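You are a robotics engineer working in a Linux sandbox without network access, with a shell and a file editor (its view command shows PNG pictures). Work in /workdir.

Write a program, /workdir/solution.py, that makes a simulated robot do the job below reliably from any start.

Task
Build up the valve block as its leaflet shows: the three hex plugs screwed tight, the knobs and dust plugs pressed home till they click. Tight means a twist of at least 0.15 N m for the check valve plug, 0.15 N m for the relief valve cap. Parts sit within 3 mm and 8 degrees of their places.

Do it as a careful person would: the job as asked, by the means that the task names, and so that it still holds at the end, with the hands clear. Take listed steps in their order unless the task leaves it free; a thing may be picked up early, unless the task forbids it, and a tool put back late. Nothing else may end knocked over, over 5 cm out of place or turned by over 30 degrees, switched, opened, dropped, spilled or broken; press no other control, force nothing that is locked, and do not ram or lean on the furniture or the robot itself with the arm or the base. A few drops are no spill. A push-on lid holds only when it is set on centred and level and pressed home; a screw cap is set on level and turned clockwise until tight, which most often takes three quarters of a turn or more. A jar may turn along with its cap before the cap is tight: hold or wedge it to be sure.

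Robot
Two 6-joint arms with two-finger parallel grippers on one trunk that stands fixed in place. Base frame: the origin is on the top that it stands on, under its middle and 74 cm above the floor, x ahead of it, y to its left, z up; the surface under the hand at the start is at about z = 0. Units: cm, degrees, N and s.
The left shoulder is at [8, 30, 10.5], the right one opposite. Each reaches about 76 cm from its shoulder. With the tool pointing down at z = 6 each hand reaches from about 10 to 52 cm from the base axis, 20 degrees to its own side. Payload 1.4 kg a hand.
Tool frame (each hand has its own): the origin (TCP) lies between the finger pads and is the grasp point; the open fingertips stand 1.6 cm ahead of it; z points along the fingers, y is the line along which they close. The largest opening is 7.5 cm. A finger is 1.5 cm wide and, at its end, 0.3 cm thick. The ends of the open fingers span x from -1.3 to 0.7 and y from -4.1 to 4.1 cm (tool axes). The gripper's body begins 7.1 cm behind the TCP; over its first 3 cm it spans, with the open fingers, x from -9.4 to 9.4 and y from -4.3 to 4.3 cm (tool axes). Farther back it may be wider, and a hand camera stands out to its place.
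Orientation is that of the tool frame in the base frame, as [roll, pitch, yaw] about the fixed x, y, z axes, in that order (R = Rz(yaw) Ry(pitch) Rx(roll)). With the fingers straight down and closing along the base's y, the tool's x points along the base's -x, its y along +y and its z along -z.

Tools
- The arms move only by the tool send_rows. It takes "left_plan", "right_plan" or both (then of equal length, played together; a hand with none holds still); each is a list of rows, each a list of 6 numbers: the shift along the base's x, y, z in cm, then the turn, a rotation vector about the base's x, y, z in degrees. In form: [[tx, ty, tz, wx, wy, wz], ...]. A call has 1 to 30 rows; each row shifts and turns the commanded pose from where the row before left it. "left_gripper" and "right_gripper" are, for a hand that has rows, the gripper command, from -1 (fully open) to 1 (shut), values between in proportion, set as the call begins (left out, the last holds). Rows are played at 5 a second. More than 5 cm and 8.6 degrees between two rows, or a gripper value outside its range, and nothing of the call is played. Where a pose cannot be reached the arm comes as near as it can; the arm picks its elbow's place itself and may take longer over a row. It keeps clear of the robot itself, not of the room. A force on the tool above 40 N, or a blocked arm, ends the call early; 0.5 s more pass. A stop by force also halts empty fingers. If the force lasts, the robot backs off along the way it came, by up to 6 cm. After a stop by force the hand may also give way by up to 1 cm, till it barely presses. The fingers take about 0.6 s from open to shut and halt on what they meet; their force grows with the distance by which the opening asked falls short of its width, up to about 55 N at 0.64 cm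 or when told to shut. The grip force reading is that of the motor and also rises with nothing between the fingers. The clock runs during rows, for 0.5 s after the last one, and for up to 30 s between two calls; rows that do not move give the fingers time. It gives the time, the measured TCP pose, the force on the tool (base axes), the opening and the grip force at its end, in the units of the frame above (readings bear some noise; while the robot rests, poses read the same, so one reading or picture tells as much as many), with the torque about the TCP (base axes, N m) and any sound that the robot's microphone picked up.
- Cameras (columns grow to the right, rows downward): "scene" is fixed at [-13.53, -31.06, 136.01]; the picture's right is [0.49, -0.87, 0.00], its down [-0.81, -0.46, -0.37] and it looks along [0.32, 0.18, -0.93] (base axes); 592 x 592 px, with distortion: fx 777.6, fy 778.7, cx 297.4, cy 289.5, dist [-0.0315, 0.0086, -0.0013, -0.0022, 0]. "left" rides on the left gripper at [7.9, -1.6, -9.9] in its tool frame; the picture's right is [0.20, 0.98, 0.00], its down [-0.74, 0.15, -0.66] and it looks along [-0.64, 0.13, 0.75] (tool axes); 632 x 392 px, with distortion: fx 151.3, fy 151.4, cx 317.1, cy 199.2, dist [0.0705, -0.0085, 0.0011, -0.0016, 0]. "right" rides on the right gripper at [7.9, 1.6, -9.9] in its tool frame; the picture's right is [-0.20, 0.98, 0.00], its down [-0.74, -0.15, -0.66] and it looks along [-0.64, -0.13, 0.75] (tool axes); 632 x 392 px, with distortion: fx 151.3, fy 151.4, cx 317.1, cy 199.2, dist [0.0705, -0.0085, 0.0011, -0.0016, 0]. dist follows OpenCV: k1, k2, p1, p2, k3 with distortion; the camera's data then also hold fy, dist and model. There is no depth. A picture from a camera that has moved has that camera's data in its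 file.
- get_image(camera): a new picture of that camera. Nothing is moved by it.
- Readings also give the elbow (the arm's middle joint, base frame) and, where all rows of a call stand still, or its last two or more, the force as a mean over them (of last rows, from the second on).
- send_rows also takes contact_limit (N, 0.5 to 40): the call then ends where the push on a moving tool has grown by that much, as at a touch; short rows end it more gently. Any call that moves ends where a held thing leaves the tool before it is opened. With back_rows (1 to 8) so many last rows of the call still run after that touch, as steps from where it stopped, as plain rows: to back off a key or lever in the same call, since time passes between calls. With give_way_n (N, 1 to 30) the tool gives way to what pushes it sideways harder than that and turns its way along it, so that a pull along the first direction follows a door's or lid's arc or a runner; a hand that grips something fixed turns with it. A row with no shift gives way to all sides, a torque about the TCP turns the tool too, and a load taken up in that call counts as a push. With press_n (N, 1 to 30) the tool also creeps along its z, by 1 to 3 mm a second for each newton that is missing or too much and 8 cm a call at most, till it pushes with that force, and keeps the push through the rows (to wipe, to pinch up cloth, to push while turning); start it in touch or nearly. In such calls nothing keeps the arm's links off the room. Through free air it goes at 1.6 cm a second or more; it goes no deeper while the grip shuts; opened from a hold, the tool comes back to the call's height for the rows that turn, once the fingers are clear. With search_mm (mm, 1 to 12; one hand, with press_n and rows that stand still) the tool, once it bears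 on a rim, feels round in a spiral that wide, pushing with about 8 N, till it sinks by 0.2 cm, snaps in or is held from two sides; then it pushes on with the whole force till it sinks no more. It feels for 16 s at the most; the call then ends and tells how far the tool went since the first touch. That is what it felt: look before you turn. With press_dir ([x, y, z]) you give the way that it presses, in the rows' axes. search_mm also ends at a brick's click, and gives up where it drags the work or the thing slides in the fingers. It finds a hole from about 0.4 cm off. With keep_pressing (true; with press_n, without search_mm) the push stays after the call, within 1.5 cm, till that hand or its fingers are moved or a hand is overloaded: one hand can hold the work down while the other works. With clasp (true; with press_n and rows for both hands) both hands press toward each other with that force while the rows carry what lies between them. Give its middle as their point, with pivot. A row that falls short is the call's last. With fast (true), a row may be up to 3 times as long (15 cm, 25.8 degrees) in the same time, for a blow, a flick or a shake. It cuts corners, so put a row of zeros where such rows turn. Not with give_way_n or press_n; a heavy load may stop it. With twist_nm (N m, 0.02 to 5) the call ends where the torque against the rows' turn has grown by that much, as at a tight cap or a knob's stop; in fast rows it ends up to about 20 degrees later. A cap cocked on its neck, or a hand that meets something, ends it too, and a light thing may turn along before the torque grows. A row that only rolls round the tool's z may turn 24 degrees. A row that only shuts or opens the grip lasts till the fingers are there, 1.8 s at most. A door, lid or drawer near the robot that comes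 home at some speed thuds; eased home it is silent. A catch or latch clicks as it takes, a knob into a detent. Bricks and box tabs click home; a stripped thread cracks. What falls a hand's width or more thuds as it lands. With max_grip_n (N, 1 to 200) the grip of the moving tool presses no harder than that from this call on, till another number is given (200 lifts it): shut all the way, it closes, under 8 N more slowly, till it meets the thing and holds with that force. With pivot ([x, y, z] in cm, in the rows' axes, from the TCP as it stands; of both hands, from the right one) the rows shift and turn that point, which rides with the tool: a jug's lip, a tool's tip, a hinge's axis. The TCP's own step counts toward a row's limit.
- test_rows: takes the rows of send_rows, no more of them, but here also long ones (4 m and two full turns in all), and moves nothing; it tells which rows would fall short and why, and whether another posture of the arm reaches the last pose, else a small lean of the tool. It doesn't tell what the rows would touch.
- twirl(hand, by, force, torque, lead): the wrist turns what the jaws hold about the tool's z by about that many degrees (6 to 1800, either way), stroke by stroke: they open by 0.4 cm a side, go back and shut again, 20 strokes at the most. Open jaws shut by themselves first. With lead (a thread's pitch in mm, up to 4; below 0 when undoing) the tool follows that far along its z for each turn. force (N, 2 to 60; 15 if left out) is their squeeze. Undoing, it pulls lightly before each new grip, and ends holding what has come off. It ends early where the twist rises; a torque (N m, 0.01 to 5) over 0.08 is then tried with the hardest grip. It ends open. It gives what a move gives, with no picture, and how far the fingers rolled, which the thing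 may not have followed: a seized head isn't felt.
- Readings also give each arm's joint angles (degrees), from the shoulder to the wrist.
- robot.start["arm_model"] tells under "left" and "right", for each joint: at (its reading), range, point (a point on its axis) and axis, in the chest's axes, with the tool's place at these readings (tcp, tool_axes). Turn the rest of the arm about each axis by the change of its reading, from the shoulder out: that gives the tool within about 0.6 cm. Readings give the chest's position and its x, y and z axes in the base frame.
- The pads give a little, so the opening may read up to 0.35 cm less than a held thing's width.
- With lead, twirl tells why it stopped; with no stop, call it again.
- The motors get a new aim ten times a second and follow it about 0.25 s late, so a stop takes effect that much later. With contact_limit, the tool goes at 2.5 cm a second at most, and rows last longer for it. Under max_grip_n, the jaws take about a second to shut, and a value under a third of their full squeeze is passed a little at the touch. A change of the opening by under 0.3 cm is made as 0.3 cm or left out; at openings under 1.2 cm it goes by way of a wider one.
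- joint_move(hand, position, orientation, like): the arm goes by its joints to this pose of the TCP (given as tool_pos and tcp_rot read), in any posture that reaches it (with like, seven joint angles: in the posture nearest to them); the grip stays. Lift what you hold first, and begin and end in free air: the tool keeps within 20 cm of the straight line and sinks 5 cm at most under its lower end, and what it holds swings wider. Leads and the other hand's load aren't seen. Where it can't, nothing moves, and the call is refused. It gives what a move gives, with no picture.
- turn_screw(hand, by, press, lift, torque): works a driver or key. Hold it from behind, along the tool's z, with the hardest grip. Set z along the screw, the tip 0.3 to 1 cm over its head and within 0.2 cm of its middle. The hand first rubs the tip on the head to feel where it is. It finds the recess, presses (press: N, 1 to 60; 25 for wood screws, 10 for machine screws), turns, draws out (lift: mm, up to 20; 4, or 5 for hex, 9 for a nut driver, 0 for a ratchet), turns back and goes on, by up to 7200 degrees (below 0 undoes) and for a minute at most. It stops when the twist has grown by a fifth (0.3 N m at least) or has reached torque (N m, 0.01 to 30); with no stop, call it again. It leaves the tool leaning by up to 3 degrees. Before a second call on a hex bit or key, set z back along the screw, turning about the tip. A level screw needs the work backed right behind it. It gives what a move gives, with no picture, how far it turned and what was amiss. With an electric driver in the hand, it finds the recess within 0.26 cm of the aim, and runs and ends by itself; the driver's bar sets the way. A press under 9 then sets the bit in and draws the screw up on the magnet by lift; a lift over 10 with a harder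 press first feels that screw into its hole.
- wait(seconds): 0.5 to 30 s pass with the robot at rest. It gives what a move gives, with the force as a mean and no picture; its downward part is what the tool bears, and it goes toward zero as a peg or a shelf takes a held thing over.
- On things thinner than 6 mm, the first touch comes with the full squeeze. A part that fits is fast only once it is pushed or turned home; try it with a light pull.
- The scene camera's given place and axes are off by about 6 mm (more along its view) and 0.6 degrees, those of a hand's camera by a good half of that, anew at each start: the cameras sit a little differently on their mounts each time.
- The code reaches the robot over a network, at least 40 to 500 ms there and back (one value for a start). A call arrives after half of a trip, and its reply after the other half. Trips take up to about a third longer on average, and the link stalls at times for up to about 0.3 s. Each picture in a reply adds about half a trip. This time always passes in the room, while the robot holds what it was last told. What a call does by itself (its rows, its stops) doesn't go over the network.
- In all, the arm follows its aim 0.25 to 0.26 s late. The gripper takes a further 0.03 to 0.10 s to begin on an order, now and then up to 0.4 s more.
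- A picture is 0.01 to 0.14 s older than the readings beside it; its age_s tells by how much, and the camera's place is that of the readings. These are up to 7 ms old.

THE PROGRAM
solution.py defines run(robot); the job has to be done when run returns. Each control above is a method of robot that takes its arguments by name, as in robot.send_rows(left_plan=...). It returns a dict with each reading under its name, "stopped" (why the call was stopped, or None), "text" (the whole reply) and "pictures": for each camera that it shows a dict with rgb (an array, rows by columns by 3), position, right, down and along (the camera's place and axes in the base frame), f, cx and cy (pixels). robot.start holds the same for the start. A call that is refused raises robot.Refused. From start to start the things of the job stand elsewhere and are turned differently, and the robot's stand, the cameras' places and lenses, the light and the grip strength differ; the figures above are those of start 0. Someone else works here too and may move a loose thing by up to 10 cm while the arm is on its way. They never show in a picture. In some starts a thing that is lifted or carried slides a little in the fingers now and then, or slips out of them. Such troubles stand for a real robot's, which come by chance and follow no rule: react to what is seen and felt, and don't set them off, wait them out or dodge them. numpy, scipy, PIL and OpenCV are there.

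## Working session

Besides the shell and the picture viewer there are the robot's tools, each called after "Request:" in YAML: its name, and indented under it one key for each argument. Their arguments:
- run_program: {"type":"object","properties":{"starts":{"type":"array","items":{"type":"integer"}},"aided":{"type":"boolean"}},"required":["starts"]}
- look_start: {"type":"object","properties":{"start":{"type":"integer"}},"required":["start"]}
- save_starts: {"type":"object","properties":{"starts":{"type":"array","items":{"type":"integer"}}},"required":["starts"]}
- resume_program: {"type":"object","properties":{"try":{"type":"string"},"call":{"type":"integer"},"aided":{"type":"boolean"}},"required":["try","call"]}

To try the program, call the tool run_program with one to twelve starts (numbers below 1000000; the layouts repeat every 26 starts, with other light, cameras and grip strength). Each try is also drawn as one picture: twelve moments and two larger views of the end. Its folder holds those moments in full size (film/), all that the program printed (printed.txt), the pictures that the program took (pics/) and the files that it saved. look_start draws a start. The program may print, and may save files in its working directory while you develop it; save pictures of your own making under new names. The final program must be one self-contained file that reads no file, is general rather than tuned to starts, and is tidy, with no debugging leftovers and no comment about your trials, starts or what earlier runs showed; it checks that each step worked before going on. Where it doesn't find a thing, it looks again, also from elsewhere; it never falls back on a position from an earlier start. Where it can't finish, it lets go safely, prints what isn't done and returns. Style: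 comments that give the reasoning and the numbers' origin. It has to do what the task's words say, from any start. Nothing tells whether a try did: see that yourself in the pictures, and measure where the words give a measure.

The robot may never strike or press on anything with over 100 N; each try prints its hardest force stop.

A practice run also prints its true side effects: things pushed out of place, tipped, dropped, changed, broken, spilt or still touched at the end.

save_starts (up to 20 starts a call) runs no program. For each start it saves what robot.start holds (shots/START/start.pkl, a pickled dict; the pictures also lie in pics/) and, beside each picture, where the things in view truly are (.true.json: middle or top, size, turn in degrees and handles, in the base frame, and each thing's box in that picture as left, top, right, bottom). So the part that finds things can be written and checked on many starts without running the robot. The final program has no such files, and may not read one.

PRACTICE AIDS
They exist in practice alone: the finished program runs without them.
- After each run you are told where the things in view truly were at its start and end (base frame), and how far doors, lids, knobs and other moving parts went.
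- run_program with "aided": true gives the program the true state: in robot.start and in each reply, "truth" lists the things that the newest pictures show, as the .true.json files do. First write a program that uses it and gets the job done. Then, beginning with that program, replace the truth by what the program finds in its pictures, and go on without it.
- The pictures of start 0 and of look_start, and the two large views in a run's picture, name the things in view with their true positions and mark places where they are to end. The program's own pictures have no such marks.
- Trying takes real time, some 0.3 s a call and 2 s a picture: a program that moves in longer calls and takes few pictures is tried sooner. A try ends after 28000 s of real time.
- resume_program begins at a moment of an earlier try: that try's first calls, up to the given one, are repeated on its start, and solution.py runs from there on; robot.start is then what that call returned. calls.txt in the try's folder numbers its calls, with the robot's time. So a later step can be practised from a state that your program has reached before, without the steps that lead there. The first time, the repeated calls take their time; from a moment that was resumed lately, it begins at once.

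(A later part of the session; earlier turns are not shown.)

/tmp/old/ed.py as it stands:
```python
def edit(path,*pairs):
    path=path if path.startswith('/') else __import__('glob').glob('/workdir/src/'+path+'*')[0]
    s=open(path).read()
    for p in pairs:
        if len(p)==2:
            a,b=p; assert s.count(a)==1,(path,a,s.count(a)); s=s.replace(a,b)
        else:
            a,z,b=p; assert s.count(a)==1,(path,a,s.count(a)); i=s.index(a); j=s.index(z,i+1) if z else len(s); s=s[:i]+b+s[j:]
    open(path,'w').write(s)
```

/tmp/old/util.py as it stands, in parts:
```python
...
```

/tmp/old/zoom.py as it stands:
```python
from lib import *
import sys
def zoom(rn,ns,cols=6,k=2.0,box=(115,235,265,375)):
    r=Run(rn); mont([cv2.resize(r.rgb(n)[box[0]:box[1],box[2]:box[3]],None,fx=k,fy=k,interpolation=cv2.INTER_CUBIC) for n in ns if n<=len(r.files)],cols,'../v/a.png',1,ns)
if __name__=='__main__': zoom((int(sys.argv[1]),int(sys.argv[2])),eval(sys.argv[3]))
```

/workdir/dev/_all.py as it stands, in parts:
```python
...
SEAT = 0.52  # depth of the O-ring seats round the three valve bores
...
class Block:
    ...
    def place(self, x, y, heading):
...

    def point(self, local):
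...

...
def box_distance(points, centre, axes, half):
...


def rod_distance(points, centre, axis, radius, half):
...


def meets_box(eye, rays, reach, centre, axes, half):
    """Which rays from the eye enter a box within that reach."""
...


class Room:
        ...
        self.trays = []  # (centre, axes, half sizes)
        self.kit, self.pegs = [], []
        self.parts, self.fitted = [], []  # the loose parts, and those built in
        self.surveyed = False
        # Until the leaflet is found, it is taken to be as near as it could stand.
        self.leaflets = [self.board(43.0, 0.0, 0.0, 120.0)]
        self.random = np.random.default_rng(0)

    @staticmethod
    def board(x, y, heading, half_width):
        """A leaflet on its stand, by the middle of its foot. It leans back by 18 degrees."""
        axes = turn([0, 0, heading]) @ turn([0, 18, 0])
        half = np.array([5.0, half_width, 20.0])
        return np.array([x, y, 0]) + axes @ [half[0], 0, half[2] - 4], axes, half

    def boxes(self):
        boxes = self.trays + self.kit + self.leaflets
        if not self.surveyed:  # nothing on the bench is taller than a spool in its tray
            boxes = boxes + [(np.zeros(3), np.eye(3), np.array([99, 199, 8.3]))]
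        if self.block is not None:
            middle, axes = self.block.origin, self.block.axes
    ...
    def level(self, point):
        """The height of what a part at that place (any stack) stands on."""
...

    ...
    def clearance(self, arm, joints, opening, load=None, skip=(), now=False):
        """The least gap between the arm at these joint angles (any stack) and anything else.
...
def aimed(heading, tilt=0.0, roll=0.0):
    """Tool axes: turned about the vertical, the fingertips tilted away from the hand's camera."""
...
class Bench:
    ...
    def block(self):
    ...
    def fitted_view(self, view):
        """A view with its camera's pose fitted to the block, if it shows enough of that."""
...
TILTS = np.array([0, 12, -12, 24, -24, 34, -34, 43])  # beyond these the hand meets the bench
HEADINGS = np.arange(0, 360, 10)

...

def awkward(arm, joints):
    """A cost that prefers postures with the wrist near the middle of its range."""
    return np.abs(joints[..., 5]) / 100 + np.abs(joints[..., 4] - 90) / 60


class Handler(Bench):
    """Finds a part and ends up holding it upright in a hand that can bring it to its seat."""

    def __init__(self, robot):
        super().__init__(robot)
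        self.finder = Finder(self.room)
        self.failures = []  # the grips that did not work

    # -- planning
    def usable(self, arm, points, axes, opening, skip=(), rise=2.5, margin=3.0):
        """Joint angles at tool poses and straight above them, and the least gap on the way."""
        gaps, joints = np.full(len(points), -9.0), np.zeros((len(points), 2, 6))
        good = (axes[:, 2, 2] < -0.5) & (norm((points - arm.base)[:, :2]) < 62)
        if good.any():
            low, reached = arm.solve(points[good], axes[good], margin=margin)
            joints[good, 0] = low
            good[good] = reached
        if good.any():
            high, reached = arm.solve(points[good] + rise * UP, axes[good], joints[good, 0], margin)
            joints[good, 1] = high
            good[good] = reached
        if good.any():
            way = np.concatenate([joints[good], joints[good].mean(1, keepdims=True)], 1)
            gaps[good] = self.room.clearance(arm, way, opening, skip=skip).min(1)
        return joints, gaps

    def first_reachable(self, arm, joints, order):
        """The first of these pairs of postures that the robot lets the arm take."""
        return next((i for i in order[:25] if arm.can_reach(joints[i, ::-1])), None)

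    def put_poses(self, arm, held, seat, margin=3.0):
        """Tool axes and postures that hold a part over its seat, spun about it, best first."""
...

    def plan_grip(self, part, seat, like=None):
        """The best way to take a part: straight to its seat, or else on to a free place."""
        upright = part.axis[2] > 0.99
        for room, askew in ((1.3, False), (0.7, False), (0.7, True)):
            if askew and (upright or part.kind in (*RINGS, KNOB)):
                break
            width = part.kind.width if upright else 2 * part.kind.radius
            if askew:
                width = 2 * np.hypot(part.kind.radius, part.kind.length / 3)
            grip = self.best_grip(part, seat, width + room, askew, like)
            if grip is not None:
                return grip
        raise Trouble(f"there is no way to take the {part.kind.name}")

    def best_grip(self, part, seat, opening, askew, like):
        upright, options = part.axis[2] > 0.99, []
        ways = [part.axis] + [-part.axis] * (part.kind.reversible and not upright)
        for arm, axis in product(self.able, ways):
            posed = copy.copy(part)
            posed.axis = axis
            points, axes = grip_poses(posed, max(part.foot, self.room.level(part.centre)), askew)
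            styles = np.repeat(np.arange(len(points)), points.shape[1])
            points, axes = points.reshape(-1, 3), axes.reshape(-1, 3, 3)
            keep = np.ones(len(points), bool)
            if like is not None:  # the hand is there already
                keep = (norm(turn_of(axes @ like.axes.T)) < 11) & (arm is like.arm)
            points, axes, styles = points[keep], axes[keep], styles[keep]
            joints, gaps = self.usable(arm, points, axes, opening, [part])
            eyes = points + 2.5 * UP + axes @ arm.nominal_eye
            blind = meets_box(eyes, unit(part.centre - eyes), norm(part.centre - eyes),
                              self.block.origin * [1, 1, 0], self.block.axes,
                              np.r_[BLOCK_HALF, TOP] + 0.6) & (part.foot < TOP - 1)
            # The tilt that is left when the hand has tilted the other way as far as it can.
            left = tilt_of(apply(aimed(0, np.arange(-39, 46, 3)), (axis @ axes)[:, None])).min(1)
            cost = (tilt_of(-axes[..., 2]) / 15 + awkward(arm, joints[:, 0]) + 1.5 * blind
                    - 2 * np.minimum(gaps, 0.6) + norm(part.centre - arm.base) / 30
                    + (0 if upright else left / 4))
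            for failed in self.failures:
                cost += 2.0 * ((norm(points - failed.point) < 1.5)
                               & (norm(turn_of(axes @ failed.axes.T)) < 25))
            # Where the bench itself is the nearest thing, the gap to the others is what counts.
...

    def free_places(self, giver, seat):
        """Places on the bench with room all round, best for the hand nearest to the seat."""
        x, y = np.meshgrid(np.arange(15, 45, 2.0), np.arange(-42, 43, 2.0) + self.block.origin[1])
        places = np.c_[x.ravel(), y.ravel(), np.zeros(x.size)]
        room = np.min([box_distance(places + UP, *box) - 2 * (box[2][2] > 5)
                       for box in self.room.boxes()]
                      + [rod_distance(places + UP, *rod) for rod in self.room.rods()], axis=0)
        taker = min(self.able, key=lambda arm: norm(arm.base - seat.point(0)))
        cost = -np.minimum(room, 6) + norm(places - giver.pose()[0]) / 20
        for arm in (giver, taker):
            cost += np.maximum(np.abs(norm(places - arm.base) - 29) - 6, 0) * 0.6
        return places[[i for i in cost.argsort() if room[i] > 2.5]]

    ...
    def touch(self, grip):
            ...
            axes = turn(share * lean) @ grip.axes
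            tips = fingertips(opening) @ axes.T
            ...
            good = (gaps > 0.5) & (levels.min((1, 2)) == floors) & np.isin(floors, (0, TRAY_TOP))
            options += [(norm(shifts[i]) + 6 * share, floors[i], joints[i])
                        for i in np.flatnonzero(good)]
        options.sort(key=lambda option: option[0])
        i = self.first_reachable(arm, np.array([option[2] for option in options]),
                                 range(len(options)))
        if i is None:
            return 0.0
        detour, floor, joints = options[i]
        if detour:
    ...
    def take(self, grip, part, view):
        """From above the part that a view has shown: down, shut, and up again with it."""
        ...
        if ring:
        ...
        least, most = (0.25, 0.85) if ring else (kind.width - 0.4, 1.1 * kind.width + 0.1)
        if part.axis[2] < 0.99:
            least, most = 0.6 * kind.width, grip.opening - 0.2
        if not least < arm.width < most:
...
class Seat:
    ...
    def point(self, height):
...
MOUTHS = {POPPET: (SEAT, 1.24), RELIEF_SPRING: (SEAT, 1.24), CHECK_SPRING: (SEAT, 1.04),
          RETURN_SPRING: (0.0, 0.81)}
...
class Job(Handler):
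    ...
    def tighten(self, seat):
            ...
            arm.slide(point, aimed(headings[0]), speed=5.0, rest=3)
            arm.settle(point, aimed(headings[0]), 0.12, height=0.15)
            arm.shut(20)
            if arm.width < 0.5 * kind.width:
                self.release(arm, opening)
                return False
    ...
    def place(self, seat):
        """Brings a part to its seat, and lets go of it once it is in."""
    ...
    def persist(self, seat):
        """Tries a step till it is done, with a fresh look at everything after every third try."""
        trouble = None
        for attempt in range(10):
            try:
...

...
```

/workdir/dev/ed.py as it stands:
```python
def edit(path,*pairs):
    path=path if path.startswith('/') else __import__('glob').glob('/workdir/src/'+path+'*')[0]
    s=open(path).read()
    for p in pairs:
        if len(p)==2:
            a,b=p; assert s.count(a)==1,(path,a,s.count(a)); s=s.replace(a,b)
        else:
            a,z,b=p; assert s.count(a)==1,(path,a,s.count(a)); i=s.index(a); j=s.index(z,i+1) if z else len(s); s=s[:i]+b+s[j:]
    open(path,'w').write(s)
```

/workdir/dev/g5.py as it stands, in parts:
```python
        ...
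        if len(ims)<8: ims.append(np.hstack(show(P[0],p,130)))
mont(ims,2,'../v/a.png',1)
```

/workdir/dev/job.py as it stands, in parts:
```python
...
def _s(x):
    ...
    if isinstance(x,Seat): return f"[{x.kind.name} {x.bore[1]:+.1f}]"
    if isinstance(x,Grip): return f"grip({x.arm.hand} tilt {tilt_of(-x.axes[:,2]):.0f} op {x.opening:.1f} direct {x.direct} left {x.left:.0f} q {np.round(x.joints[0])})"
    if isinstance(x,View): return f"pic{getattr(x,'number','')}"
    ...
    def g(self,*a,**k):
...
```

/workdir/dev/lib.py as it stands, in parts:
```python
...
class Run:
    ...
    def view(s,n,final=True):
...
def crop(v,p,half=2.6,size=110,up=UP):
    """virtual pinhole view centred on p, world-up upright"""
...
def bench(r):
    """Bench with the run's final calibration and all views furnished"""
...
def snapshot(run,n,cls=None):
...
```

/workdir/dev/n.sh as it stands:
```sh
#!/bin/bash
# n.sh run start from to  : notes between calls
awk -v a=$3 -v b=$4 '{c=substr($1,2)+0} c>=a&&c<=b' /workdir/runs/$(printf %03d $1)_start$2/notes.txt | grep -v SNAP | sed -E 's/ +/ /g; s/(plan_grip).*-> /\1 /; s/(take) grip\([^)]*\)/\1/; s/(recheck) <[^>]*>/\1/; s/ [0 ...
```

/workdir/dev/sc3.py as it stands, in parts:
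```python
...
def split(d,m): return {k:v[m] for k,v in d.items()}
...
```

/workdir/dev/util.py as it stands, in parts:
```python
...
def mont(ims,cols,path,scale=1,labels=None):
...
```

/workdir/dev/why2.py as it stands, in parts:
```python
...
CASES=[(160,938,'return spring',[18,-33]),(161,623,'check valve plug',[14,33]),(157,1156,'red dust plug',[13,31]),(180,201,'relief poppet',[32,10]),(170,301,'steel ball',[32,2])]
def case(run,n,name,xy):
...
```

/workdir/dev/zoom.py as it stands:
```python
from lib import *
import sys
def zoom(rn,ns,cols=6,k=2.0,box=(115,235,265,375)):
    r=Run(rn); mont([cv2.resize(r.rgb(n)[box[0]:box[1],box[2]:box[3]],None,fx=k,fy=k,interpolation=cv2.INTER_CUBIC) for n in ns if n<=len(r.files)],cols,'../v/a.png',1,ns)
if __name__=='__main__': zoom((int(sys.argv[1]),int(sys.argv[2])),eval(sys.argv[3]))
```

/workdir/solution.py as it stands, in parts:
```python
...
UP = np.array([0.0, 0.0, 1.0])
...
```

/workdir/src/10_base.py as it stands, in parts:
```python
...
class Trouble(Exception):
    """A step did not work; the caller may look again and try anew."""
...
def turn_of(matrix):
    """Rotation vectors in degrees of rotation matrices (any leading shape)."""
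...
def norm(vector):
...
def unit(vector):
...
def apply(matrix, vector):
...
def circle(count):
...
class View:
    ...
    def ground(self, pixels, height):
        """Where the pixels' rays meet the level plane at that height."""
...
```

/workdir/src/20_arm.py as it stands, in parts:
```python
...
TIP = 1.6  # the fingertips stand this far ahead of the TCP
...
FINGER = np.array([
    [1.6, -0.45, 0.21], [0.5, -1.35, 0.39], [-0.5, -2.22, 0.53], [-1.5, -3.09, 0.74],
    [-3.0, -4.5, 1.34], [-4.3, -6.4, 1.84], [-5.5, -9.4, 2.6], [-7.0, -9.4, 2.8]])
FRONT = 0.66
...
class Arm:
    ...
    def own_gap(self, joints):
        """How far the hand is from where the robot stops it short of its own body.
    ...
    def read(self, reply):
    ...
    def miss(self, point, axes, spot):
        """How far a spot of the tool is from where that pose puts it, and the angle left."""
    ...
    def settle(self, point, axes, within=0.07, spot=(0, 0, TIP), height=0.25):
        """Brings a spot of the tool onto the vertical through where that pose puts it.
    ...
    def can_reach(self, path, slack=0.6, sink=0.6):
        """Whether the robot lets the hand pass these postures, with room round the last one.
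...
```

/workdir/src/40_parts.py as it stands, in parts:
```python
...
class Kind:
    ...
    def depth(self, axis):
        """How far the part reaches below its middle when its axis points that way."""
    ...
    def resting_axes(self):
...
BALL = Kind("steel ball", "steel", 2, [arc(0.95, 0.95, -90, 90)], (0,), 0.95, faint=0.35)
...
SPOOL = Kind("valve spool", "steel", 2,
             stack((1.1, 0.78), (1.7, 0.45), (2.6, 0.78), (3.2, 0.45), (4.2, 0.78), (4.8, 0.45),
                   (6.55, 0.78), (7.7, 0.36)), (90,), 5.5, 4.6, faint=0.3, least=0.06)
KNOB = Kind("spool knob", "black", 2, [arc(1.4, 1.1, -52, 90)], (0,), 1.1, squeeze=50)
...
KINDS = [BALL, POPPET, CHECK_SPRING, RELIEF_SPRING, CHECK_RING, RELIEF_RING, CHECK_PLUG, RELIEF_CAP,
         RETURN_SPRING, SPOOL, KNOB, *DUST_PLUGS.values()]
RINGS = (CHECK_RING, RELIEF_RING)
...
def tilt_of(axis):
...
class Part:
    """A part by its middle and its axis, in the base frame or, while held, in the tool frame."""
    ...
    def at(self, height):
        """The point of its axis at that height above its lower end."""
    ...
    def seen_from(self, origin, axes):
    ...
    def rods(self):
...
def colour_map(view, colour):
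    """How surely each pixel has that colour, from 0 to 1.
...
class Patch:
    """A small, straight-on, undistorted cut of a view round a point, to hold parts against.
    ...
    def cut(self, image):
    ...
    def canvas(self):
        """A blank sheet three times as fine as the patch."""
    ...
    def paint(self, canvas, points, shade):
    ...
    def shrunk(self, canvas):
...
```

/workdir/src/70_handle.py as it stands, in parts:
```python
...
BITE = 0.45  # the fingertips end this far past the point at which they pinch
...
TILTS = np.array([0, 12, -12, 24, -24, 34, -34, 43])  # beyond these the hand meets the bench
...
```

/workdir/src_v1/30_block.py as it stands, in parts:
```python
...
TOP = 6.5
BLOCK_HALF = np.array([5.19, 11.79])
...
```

```bash
cd /workdir/dev; python - <<'E'
from ed import edit
edit('70',
('HEADINGS = np.arange(0, 360, 10)','class Handler','''ROLLS = np.array([0, 12, -12, 24, -24])
HEADINGS = np.arange(0, 360, 10)
# Ways to take a part, the plainest first: their cost, by how much the fingers open beyond the
# part, and whether they take it askew, only to get it out of a corner.
WAYS = [(0.0, 1.3, False), (0.7, 0.7, False), (2.0, 0.7, True)]

# direct: the part can go straight to its seat; left: its tilt after the hand has done what it
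# can to right it; risk: the share of the cost that is due to tight gaps and earlier failures.
Grip = namedtuple("Grip", "arm point axes joints opening askew axis direct left risk cost")


def tips_beyond(axes, way, width=0.0):
    """How far the fingertips' corners reach that way, from the point at which they pinch."""
    corners = axes @ np.array([[x, 0, BITE + 0.15] for x in (FRONT, FINGER[0, 1])]).T
    return (way @ corners).max(-1) + np.abs(axes[..., 1] @ way) * width / 2


def ring_grips(ring):
    """An O-ring would fold if squeezed across, so it is taken by its cord.

    On its peg, the hand is rolled to bring one finger under its outside.
    """
    rolls = (25, -25) if ring.perched else (0,)
    axes = np.array([aimed(HEADINGS, tilt, roll) for tilt in (0, 14, -14, 26) for roll in rolls])
    side = np.resize([-1, 1], len(axes))[:, None, None]
    cord = ring.centre + (ring.kind.radius - 0.5) * side * unit(axes[..., 1] * [1, 1, 0])
    return cord - (TIP - 0.1) * axes[..., 2], axes, ring.kind.width


def square_grips(part, floor):
    """Tool points, axes and the part's width, as [style, heading], with the pads square to it.

    In one style the part sits alike in the hand.
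    """
    kind, headings, width = part.kind, HEADINGS, part.kind.width
    if kind in RINGS:
        return ring_grips(part)
    if abs(part.axis[2]) < 0.99 and kind is not KNOB:
        headings = np.degrees(np.arctan2(part.axis[1], part.axis[0])) + np.array([0, 180])
    if part.axis[2] < 0.99:
        width = 2 * kind.radius
    axes = aimed(headings, TILTS[:, None])
    heights = np.full(axes.shape[:2], kind.waist)
    if kind.hem:
        heights = np.where(axes[..., 2] @ part.axis < 0.1, np.minimum(
            kind.hem + tips_beyond(axes, -part.axis), kind.length + 0.1), kind.length / 2)
    pinch = part.at(heights)
    pinch[..., 2] = np.maximum(pinch[..., 2], floor + 0.15 + tips_beyond(axes, -UP))
    return pinch - (TIP - BITE) * axes[..., 2], axes, width


def askew_grips(part, floor):
    """The same from any side and with the hand rolled, which leans it away from a neighbour."""
    kind = part.kind
    axes = aimed(HEADINGS, TILTS[:, None, None], ROLLS[:, None]).reshape(1, -1, 3, 3)
    rise = np.outer(axes[..., 1] @ part.axis, UP)
    near, far = kind.depth(rise), kind.depth(-rise)
    height = kind.waist if part.axis[2] > 0.99 else kind.length / 2
    pinch = part.at(height) + axes[..., 1] * (
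        (far - near) / 2 - (height - kind.length / 2) * rise[:, 2])[:, None]
    pinch[..., 2] = np.maximum(pinch[..., 2], floor + 0.15 + tips_beyond(axes, -UP, near + far + 1))
    return pinch - (TIP - BITE) * axes[..., 2], axes, near + far


def awkward(joints):
    """A cost that prefers postures with the wrist near the middle of its range."""
    return np.abs(joints[..., 5]) / 100 + np.abs(joints[..., 4] - 90) / 60


'''),
('''            gaps[good] = self.room.clearance(arm, way, opening, skip=skip).min(1)
''','''            opening = np.broadcast_to(opening, good.shape)[good, None]
            gaps[good] = self.room.clearance(arm, way, opening, skip=skip).min(1)
'''),
('''    def first_reachable(self, arm, joints, order):
        """The first of these pairs of postures that the robot lets the arm take."""
        return next((i for i in order[:25] if arm.can_reach(joints[i, ::-1])), None)
''','''    @staticmethod
    def first_reachable(arm, joints, order, sink=0.6):
        """The first of these pairs of postures that the robot lets the arm take."""
        return next((i for i in order[:25] if arm.can_reach(joints[i, ::-1], sink=sink)), None)
'''),
('    def plan_grip(self','    def free_places','''    def plan_grip(self, part, seat, like=None):
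        """The best way to take a part: straight to its seat, or else on to a free place."""
        options = []
        for cost, room, askew in WAYS:
            if askew and (part.perched and part.centre[2] > 2 or part.kind in RINGS):
                continue
            grips = [grip._replace(cost=grip.cost + cost) for arm in self.able
                     for grip in self.grips(arm, part, seat, room, askew, like)]
            options += sorted(grips, key=lambda grip: grip.cost)[:20]
            if grips and options[-min(len(grips), 20)].risk < 1.2:
                break
        options.sort(key=lambda grip: grip.cost)
        for slack, grip in product((0.6, 0.25), options[:30]):
            if grip.arm.can_reach(grip.joints[::-1], slack, slack):
                part.axis = grip.axis
                return grip
        raise Trouble(f"there is no way to take the {part.kind.name}")

    def grips(self, arm, part, seat, room, askew, like):
        """Yields the grips of one way that keep clear of everything else."""
        kind, upright = part.kind, part.axis[2] > 0.99
        floor = max(part.foot, self.room.level(part.centre))
        for axis in [part.axis] + [-part.axis] * (kind.reversible and not upright):
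            posed = copy.copy(part)
            posed.axis = axis
            points, axes, width = (askew_grips if askew else square_grips)(posed, floor)
            styles = np.indices(points.shape[:2])[0]
            keep = np.full(styles.shape, like is None or like.arm is arm)
            if like is not None:  # the hand is there already
                keep &= norm(turn_of(axes @ like.axes.T)) < 11
            points, axes, styles = points[keep], axes[keep], styles[keep]
            openings = np.broadcast_to(width + room, keep.shape)[keep]
            joints, gaps = self.usable(arm, points, axes, openings, [part])
            fits = {}
            for i, *rating in self.rate(arm, posed, points, axes, openings, joints, gaps):
                if styles[i] not in fits:
                    held = posed.seen_from(points[i], axes[i])
                    fits[styles[i]] = ((upright or kind is SPOOL) and (kind is BALL or not askew)
                                       and len(self.put_poses(arm, held, seat, 4.5)[1]) > 1)
                # A spool that is put down has to lie, and is hard to get upright again.
                rating[-1] += 0 if fits[styles[i]] else 30 if kind is SPOOL else 4
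                yield Grip(arm, points[i], axes[i], joints[i], openings[i], askew, axis,
                           fits[styles[i]], *rating)

    def rate(self, arm, part, points, axes, openings, joints, gaps):
        """For each grip with a gap: its number, the tilt left, the risk and the cost."""
        clear = np.flatnonzero(gaps > (0.01 if part.kind in RINGS else 0.1))
        if not len(clear):
            return ()
        points, axes, joints = points[clear], axes[clear], joints[clear, 0]
        # Where the bench itself is the nearest thing, the gap to the others is what counts.
        higher = self.usable(arm, points + 0.6 * UP, axes, openings[clear], [part])[1]
        risk = (2 * np.maximum(0.6 - gaps[clear], 0) + 1.5 * (1 - higher.clip(0, 1))
                + np.maximum(1.5 - arm.own_gap(joints), 0))
        for failed in self.failures:
            risk += 2.0 * ((norm(points - failed.point) < 1.5)
                           & (norm(turn_of(axes @ failed.axes.T)) < 25))
        eyes = points + 2.5 * UP + axes @ arm.nominal_eye
        blind = meets_box(eyes, unit(part.centre - eyes), norm(part.centre - eyes),
                          self.block.origin * [1, 1, 0], self.block.axes,
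                          np.r_[BLOCK_HALF, TOP] + 0.6) & (part.foot < TOP - 1)
        left = tilt_of(apply(aimed(0, np.arange(-39, 46, 3)), (part.axis @ axes)[:, None])).min(1)
        cost = (risk + tilt_of(-axes[..., 2]) / 15 + awkward(joints) + 1.5 * blind
                + norm(part.centre - arm.base) / 30 + (part.axis[2] < 0.99) * left / 4)
        return zip(clear, left, risk, cost)

'''),
('''            options += [(norm(shifts[i]) + 6 * share, floors[i], joints[i])
                        for i in np.flatnonzero(good)]
''','''            cost = norm(shifts) + 6 * share + 3 * np.maximum(2 - arm.own_gap(joints[:, 0]), 0)
            cost += self.room.random.uniform(0, 5 * (len(self.failures) > 1), len(cost))
            options += [(cost[i], share or norm(shifts[i]), floors[i], joints[i])
                        for i in np.flatnonzero(good)]
'''),
('''        i = self.first_reachable(arm, np.array([option[2] for option in options]),
                                 range(len(options)))''','''        i = self.first_reachable(arm, np.array([option[3] for option in options]),
                                 range(len(options)), 2.0)'''),
("detour, floor, joints = options[i]","_, detour, floor, joints = options[i]"),
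("        if part.axis[2] < 0.99:\n            least, most = 0.6","        if part.axis[2] < 0.99 or grip.askew:\n            least, most = 0.6"),
)
import re
for f in ('70_handle','80_job'):
    p=f'/workdir/src/{f}.py'; s=open(p).read().replace('awkward(arm, ','awkward('); open(p,'w').write(s)
edit('80',('''            arm.settle(point, aimed(headings[0]), 0.12, height=0.15)
''','''            arm.settle(point, aimed(headings[0]), 0.12, height=0.15)
            if norm(arm.miss(point, aimed(headings[0]), TIP * UP)[0]) > 0.45:
                raise Trouble(f"something keeps the fingers from the {kind.name}'s head")
'''),
('''        trouble = None
        for attempt''','''        trouble, self.failures = None, []
        for attempt'''))
E
sed -i 's/direct {x.direct} left/direct {x.direct} askew {x.askew} risk {x.risk:.1f} left/' job.py
cat > why3.py <<'E'
from why2 import *
import time
for c in CASES+[(161,144,'relief spring',[43,23])]:
    job,part=case(*c); seat=next(s for s in job.seats if s.kind is part.kind); job.failures=[]; t=time.time()
    try: g=job.plan_grip(part,seat); print(c[2],g.arm.hand,'askew',g.askew,'direct',g.direct,'risk %.1f cost %.1f op %.1f'%(g.risk,g.cost,g.opening),'roll',np.degrees(np.arcsin(g.axes[2,1])).round(),g.joints[0].round(),g.arm.own_gap(g.joints[0]).round(1),round(time.time()-t,1))
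    except Trouble as e: print(c,e)
E
OMP_NUM_THREADS=1 python why3.py
```

```text
return spring right askew False direct True risk 3.6 cost 6.4 op 2.7 roll 0.0 [-60. -10. 145.  61.  72.  48.] -0.2 2.6
check valve plug left askew True direct False risk 1.6 cost 9.4 op 4.3 roll 12.0 [-27. -15. 144.  67.  96.  23.] 0.8 1.4Traceback (most recent call last):
  File "/workdir/dev/why3.py", line 4, in <module>
    job,part=case(*c); seat=next(s for s in job.seats if s.kind is part.kind); job.failures=[]; t=time.time()
             ~~~~^^^^
  File "/workdir/dev/why2.py", line 5, in case
    job,t=snapshot(f'032_start{run}',n)
          ~~~~~~~~^^^^^^^^^^^^^^^^^^^^^
  File "/workdir/dev/lib.py", line 64, in snapshot
    job,t=U(open(f'/workdir/runs/{run}/snap_{n}.pkl','rb')).load()
          ~~~~~~~~~~~~~~~~~~~~~~~~~~~~~~~~~~~~~~~~~~~~~~~~~~~~~~^^
TypeError: Grip.__new__() missing 4 required positional arguments: 'direct', 'left', 'risk', and 'cost'
```

```bash
cd /workdir/dev; export OMP_NUM_THREADS=1; python - <<'E'
from ed import edit
edit('70',('''            options += sorted(grips, key=lambda grip: grip.cost)[:20]
            if grips and options[-min(len(grips), 20)].risk < 1.2:
                break
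''','''            grips.sort(key=lambda grip: grip.cost)
            options += grips[:12]
            if grips and grips[0].risk < 1.2:
                break
'''),("product((0.6, 0.25), options[:30])","product((0.6, 0.25), options)"))
E
echo "Grip.__new__.__defaults__=(0,0,0,0)" >> lib.py; sed -i '1a Grip.__new__.__defaults__=(0,0,0,0)' job.py; python why3.py
cat > dead.py <<'E'
from why import *
import glob,time
# every believed part of the first snapshot of each run, in the leaflet's order
for d in sorted(glob.glob('/workdir/runs/032_*')):
    n=min(int(f.split('_')[-1][:-4]) for f in glob.glob(d+'/snap_*')); job,_=snapshot(d.split('/')[-1],n); out=[]; t=time.time()
    for seat in job.seats:
        ps=[p for p in job.room.parts if p.kind is seat.kind]
        if not ps: out.append('?'+seat.kind.name); continue
        p=min(ps,key=lambda part:-part.centre[1]*seat.bore[1])
        try:
            g=job.plan_grip(p,seat)
            if g.risk>1.2 or g.askew or not g.direct: out.append(f"{p.kind.name}{p.centre[:2].round()} t{tilt_of(p.axis):.0f} r{g.risk:.1f}{' askew'*g.askew}{' indirect'*(not g.direct)}")
        except Trouble: out.append(f'FAIL {p.kind.name}{p.centre.round()}')
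        job.room.parts.remove(p); job.room.fitted.append(seat.part())
    print(d[-3:],round(time.time()-t),'; '.join(out))
E
python dead.py
```

```text
return spring right askew False direct True risk 3.6 cost 6.4 op 2.7 roll 0.0 [-60. -10. 145.  61.  72.  48.] -0.2 2.7
check valve plug left askew True direct False risk 1.6 cost 9.4 op 4.3 roll 12.0 [-27. -15. 144.  67.  96.  23.] 0.8 1.5
red dust plug left askew True direct False risk 2.9 cost 11.2 op 3.1 roll 11.0 [-17.  -4. 143.  68.  92.  21.] 0.8 1.9
relief poppet left askew True direct False risk 2.4 cost 18.1 op 3.3 roll 22.0 [ 42.  -8. 141.  14.  90. -43.] 11.6 1.6
steel ball left askew True direct True risk 2.4 cost 9.3 op 2.6 roll -24.0 [35. 28. 96. 49. 67. 17.] 15.6 2.8
relief spring left askew False direct True risk 1.5 cost 5.5 op 3.5 roll 0.0 [  7.   3. 127.  18.  77. -19.] 13.6 1.5
157 20 steel ball[22. 18.] t0 r1.8; relief spring[44. 41.] t90 r1.7 indirect; relief valve o-ring[ 33. -26.] t0 r1.5; check valve o-ring[23. 37.] t0 r1.5; check valve o-ring[ 21. -27.] t0 r1.5; red dust plug[13. 32.] t0 r2.5 askew indirect
160 19 steel ball[ 47. -62.] t0 r1.4; check spring[ 16. -21.] t0 r1.2; relief valve o-ring[ 34. -63.] t0 r1.5; check valve o-ring[22.  2.] t0 r1.5; check valve o-ring[ 22. -63.] t0 r1.5; return spring[ 18. -33.] t0 r3.5
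161 21 steel ball[ 18. -23.] t0 r1.2; relief spring[43. 23.] t0 r1.5; relief valve o-ring[ 34. -33.] t0 r1.5; check valve o-ring[22. 32.] t0 r1.5; check valve o-ring[ 22. -33.] t0 r1.5; check valve plug[15. 34.] t0 r1.6 askew indirect; spool knob[46.  7.] t0 r2.0
164 15 relief spring[35.  4.] t90 r0.9 indirect; relief valve o-ring[ 34. -42.] t0 r1.5; check valve o-ring[22. 22.] t0 r1.5; check valve o-ring[ 23. -42.] t0 r1.5; blue dust plug[ 22. -24.] t108 r1.4 indirect
166 16 steel ball[ 18. -32.] t0 r1.6; check spring[ 44. -44.] t90 r1.1 indirect; relief valve o-ring[ 34. -46.] t0 r1.5; check valve o-ring[22. 22.] t0 r1.5; check valve o-ring[ 23. -46.] t0 r1.5
168 15 relief valve o-ring[ 35. -44.] t0 r1.5; check valve o-ring[23. 22.] t0 r1.5; check valve o-ring[ 23. -45.] t0 r1.5; check valve plug[42. 28.] t109 r1.8 indirect
170 17 relief poppet[15. 27.] t0 r2.4; check spring[29. 13.] t0 r1.9; relief valve o-ring[ 35. -31.] t0 r1.5; check valve o-ring[22. 34.] t0 r1.5; check valve o-ring[ 23. -31.] t0 r1.5; ?spool knob
171 20 steel ball[17. 25.] t0 r1.7; relief valve o-ring[ 34. -43.] t0 r1.5; check valve o-ring[22. 22.] t0 r1.5; check valve o-ring[ 22. -43.] t0 r1.5; relief valve cap[ 15. -34.] t0 r1.8
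178 17 steel ball[ 13. -41.] t0 r1.5; check spring[ 18. -34.] t0 r2.1; relief valve o-ring[ 34. -43.] t0 r1.5; check valve o-ring[22. 22.] t0 r1.5; check valve o-ring[ 22. -43.] t0 r1.5
180 14 relief poppet[33. 11.] t46 r1.8 indirect; relief spring[43. 30.] t90 r1.7 indirect; relief valve o-ring[ 34. -38.] t0 r1.5; check valve o-ring[23. 27.] t0 r1.5; check valve o-ring[ 22. -38.] t0 r1.5
```

```bash
cd /workdir/dev; export OMP_NUM_THREADS=1; cat > dead2.py <<'E'
from why import *
import glob,time,sys
rnd=np.random.default_rng(int(sys.argv[1])); tot=0
for run in sys.argv[2:]:
    d=f'/workdir/runs/032_start{run}'
    n=min(int(f.split('_')[-1][:-4]) for f in glob.glob(d+'/snap_*')); job,_=snapshot(d.split('/')[-1],n); out=[]; room=job.room; P=list(room.parts); k=0
    job.put_poses=lambda *a:([],[1,1])
    while k<110:
        p=P[rnd.integers(len(P))]
        if p.perched and p.kind is not KNOB: continue
        c=p.centre[:2]+circle(360)[rnd.integers(360),:2]*rnd.uniform(3,10); ax=p.kind.resting_axes(); ax=UP if rnd.random()<.7 else ax[rnd.integers(len(ax))]
        q=Part(p.kind,np.r_[c,p.kind.depth(ax)],ax); room.parts=[x for x in P if x is not p]
        g=min([box_distance(q.centre,*b) for b in room.boxes()]+[rod_distance(q.centre,*r) for r in room.rods()])-q.kind.radius
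        if g<0.3 or c[0]<6: continue
        k+=1; room.parts.append(q)
        try: job.plan_grip(q,job.seats[0])
        except Trouble:
            names=['tray']*2+['kit']*3+['leaf']*2+['block','foot','wall','corner']; D={n:box_distance(q.centre,*b) for n,b in zip(names[::-1],room.boxes()[::-1]) if box_distance(q.centre,*b)<5}
            D.update({('mast' if i<2 else 'base' if i<4 else 'part'):rod_distance(q.centre,*r) for i,r in enumerate(room.rods([q])) if rod_distance(q.centre,*r)<4})
            print(run,q.kind.name,q.centre.round(1),'t%.0f'%tilt_of(ax),{a:round(float(b),1) for a,b in D.items()})
E
(python dead2.py 1 161 168 > /tmp/a.txt & python dead2.py 2 160 180 > /tmp/b.txt; wait); cat /tmp/a.txt /tmp/b.txt
```

```text
161 check valve plug [ 9.2 36.9  1.6] t55 {'base': 2.6}
161 check spring [ 35.8 -47.5   0.9] t90 {'wall': 1.7}
168 spool knob [ 9.8 23.   1.3] t0 {'base': 3.0}
168 spool knob [ 53.5 -42.2   1.3] t0 {'leaf': 2.1}
160 return spring [ 17.9 -28.4   0.7] t90 {'block': 3.1}
160 red dust plug [  8.6 -39.    1.2] t0 {}
160 red dust plug [  9.2 -38.3   1.2] t0 {'base': 3.9}
160 red dust plug [ 12.7 -30.5   1.2] t0 {'base': 1.7}
160 spool knob [ 15.7 -77.3   1.3] t0 {'wall': 1.8}
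160 return spring [ 13.  -32.4   0.7] t90 {'base': 2.4}
160 red dust plug [ 12.9 -31.3   1.2] t108 {'base': 2.0}
160 spool knob [ 18.5 -76.5   1.3] t0 {'wall': 2.6}
160 check spring [ 16.7 -30.    0.9] t90 {'block': 4.3, 'part': 3.0}
180 return spring [47.4  1.   1.1] t0 {'leaf': 1.1}
180 return spring [  9.5 -24.9   1.1] t0 {'base': 1.2}
180 return spring [  8.  -23.    1.1] t0 {'base': 2.3}
180 red dust plug [11.  35.2  1.2] t0 {'base': 2.2}
180 return spring [33.1 -7.9  1.1] t0 {'foot': 4.7, 'block': 1.6, 'part': 1.1}
180 blue dust plug [ 30.7 -52.5   1.2] t64 {'wall': 1.9}
180 return spring [ 10.  -23.4   1.1] t0 {'base': 2.7}
```

```bash
cd /workdir/dev; export OMP_NUM_THREADS=1; W=190 ./n.sh 32 168 176 236; python zoom.py 32 168 "[49,50,51,52,53,54]"
```

```text
[176 p49] recheck pic49 -> <check spring [17.02 0.93 1. ] t0 g3.6 m0.66> | truth-belief [ 0.28 0.07 -0. ] tilt 0
[181 p49] touch grip(right tilt 0 op 3.1 direct True left 0 q [ 77. 23. 99. 58. 90. -43.]) -> -0.472196070130026 | 
[183 p50] look <check spring [17.26 0.77 1. ] t0 g3.7 m0.67> shift [0.11 0.05 0. ] truth-belief [ 0.04 0.23 -0. ] tilt 0
[191 p51] in_hand right pic51 -> <check spring [0.04 0. 2.13] t180 g2.7 m0.63> | shift [ 0.06 0. -0. ]
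[191 p51] take <check spring [17.26 0.77 1. ] t0 g3.6 m0.66> pic49 -> None | pic51 w 1.71 truth-belief(tool) [-0.19 -0.15 0.42] tilt 0
[194 p52] in_hand right pic52 0.85 -> <check spring [0.03 0. 2.13] t180 g1.5 m0.35> | shift [-0.01 0. 0. ]
[194 p52] hover right [check spring +6.6] -> | pic52 w 1.71 truth-belief(tool) [-0.03 0.17 0.03] tilt 1 local [ 0.08 -0.02 -0.17]
[203 p52] height -0.96 [23.51 -4.04 5.54] [-0.9, -0.7, 4.4] 
[208 p52] height -0.98 [23.48 -4.01 5.52] [-0.3, -0.4, 6.3] 
[212 p52] height -1.0 [23.49 -4.01 5.5 ] [-0.2, 0.4, 7.5] 
[216 p52] height -1.02 [23.51 -3.98 5.48] [-1.1, 0.3, 7.4] 
[219 p52] height -0.96 [23.59 -3.98 5.54] [0.0, 1.5, 6.1] 
[224 p52] height -0.69 [23.84 -3.46 5.81] [0.9, 1.6, 11.1] 
[227 p52] height -1.36 [23.35 -4.29 5.14] [-0.6, 0.0, 2.4] 
[227 p52] lower right [check spring +6.6] -> None | 
[230 p53] has_dropped right [check spring +6.6] -> True | 
[230 p53] fit [check spring +6.6] -> None | pic53 truth [-0.23 -0.12 2.4 ] tilt 50
[230 p53] FIT [check spring -6.6] cpu 43
[232 p54] recheck pic54 -> <check spring [ 23.13 -25.37 1. ] t0 g3.3 m0.66> | truth-belief [ 0.17 0.17 -0. ] tilt 0
```

View /workdir/v/a.png

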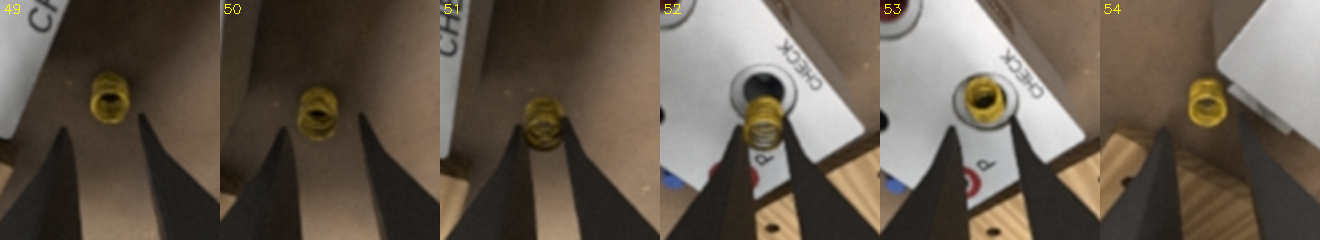

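```bash
cd /workdir/dev; export OMP_NUM_THREADS=1; python hs.py 32 | cut -c1-330; cat > hd.py <<'E'
from lib import *
import glob
ims=[];lab=[]
for d in sorted(glob.glob('/workdir/runs/032_*')):
    r=Run(d.split('/')[-1]); b=None
    for n,v in r.vd.items():
        if 'has_dropped' in v.get('why',[]) and v['seat'][0] in('check spring','relief spring'):
            b=b or bench(r); view=next(x for x in b.views if x.number==n); view.eye,view.axes=v['eye'],v['axes']; view=b.fitted_view(view)
            kind=next(k for k in KINDS if k.name==v['seat'][0]); bore=b.block.point(v['seat'][1])-SEAT*UP
            p=Patch(view,bore,1.5,.12); c=p.cut(colour_map(view,kind.colour)); pts=view.ground(p.pixels,bore[2])-bore
            way=unit((view.eye-bore)*[1,1,0]); far=(pts@way>0.2)
            ims.append(crop(view,bore,2.2,100)); lab.append(f"{d[-3:]} {(c>.55).sum()} {((c>.55)&far).sum()}")
mont(ims,10,'../v/a.png',1.3,lab)
E
python hd.py
```

```text
relief poppet 
  in  -1.35/4 -1.29/1 -1.26/1 -1.26/3 -1.25/-0 -1.16/0 -1.11/1 -1.10/1 -1.08/1 
  out -1.38/6 -1.26/5 -1.23/5
steel ball 
  in  -0.66/1 -0.65/2 -0.64/0 -0.62/0 -0.60/1 -0.59/1 -0.57/0 -0.57/1 -0.55/2 -0.54/0 -0.54/1 -0.52/0 -0.47/0 -0.46/1 -0.46/1 -0.44/1 -0.38/1 
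  out 
relief spring 
  in  -1.78/2 -1.76/1 -1.71/-1 -1.71/1 -1.70/2 -1.56/1 -1.55/-0 -1.55/1 
  out -0.78/11 -0.58/7 -0.53/5 -0.51/4
check spring 
  in  -1.71/1 -1.68/1 -1.61/1 -1.58/1 -1.58/1 -1.55/1 -1.51/2 -1.49/1 -1.49/1 -1.47/1 -1.46/0 -1.44/2 -1.42/1 -1.40/0 -1.38/2 -1.36/2 
  out -1.02/7 -1.00/8 -0.98/6 -0.96/4 -0.96/6 -0.69/11
relief valve o-ring 
  in  0.15/1 0.17/0 0.21/0 0.22/1 0.25/0 0.34/0 0.34/2 0.40/2 
  out 
check valve o-ring 
  in  0.03/2 0.08/1 0.12/0 0.12/1 0.17/2 0.18/1 0.18/1 0.20/2 0.23/2 0.23/2 0.26/1 0.26/1 0.27/1 0.30/1 0.30/2 0.72/5 
  out 0.61/1 0.91/11 0.92/10 0.95/8 0.96/7 0.96/8 0.96/11
relief valve cap 
  in  -0.87/8 -0.83/5 -0.83/7 -0.82/6 -0.76/4 -0.76/8 -0.64/11 -0.61/6 
  out -0.66/3 -0.53/8 -0.53/9 -0.51/3 -0.51/5 -0.44/6 -0.40/9
check valve plug 
  in  -0.92/7 -0.89/5 -0.88/10 -0.87/4 -0.85/8 -0.82/7 -0.78/4 -0.78/6 -0.66/8 -0.61/11 -0.57/10 
  out -0.82/2 -0.78/3 -0.69/1 -0.55/4 -0.46/2 -0.18/13 -0.17/13 -0.14/11 -0.12/12 -0.10/9 -0.05/3 -0.04/1 -0.04/4 -0.02/3 0.02/3 0.03/3 1.66/20 1.67/19 1.68/20 1.68/20 1.68/22 1.69/18 1.69/20 1.69/21 1.70/20 1.70/21 1.75/22
return spring 
  in  -1.19/1 -1.10/1 -1.07/0 -1.07/1 -1.07/1 -1.06/1 -1.05/2 -0.96/1 
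  out -0.27/11 -0.27/11 -0.26/11 -0.26/11 -0.23/10 -0.20/8
valve spool 
  in  -1.46/0 -1.41/1 -1.38/1 -1.30/1 -1.25/-0 -1.21/1 -1.13/-0 -1.12/0 
  out -0.19/5 -0.11/4
spool knob 
  in  2.83/4 3.00/5 3.03/1 3.07/0 3.10/1 3.10/2 3.16/1 3.28/2 
  out 3.71/3 3.89/7 3.90/6
red dust plug 
  in  -0.93/7 -0.85/3 -0.84/3 
  out -0.49/2
blue dust plug 
  in  -0.93/8 -0.90/2 -0.89/8 
  out 
```

View /workdir/v/a.png

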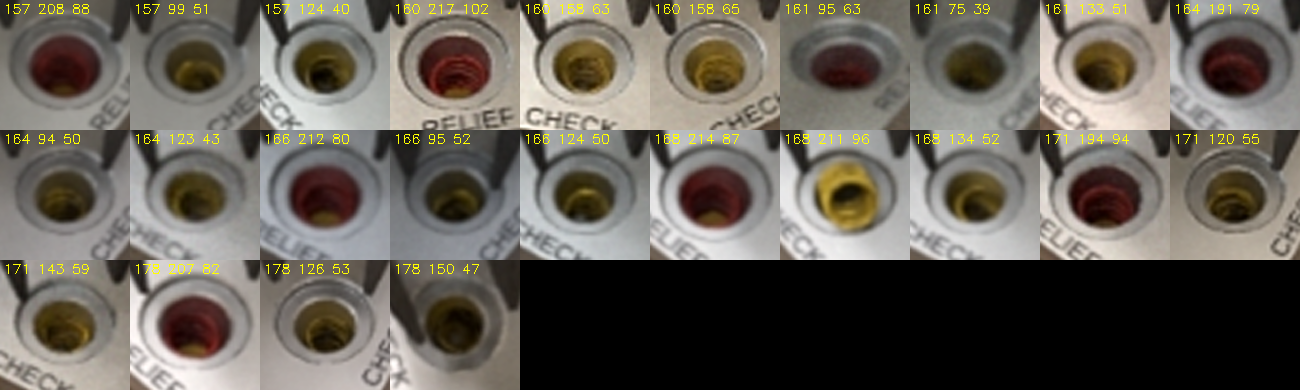

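```bash
cd /workdir/dev; export OMP_NUM_THREADS=1; cat > hd.py <<'E'
from lib import *
import glob,sys
for d in sorted(glob.glob(f'/workdir/runs/{sys.argv[1]}_*')):
    r=Run(d.split('/')[-1]); b=None; out=[]
    for n,v in r.vd.items():
        if 'has_dropped' in v.get('why',[]):
            b=b or bench(r); view=next(x for x in b.views if x.number==n); view.eye,view.axes=v['eye'],v['axes']; view=b.fitted_view(view)
            kind=next(k for k in KINDS if k.name==v['seat'][0]); depth,rad=MOUTHS[kind]; bore=b.block.point(v['seat'][1])-depth*UP
            p=Patch(view,bore,1.5,.12); c=p.cut(colour_map(view,kind.colour))*p.known
            out.append(kind.name[:3]+kind.name[-3:]+':'+'/'.join(str((c*(1-p.shrunk(p.paint(p.canvas(),bore+(rad+m)*circle(20),100)))>.55).sum()) for m in (.05,.15,.25)))
    print(d[-3:],' '.join(out))
E
python hd.py 032
```

```text
157 relpet:0/0/0 reling:0/0/0 cheing:0/0/0 cheing:0/0/0 reting:0/0/0 reting:0/0/0
160 relpet:0/0/0 reling:0/0/0 cheing:0/0/0 cheing:0/0/0
161 relpet:0/0/0 reling:0/0/0 cheing:0/0/0 cheing:0/0/0
164 relpet:0/0/0 reling:0/0/0 cheing:0/0/0 cheing:0/0/0
166 relpet:0/0/0 reling:0/0/0 cheing:0/0/0 cheing:0/0/0 reting:0/0/0 reting:0/0/0
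168 relpet:0/0/0 reling:0/0/0 cheing:19/4/0 cheing:0/0/0
170 relpet:0/0/0
171 relpet:0/0/0 reling:0/0/0 cheing:0/0/0 cheing:0/0/0 reting:0/0/0 reting:0/0/0
178 relpet:0/0/0 reling:0/0/0 cheing:0/0/0 cheing:0/0/0 reting:3/0/0 reting:0/0/0
180 
```

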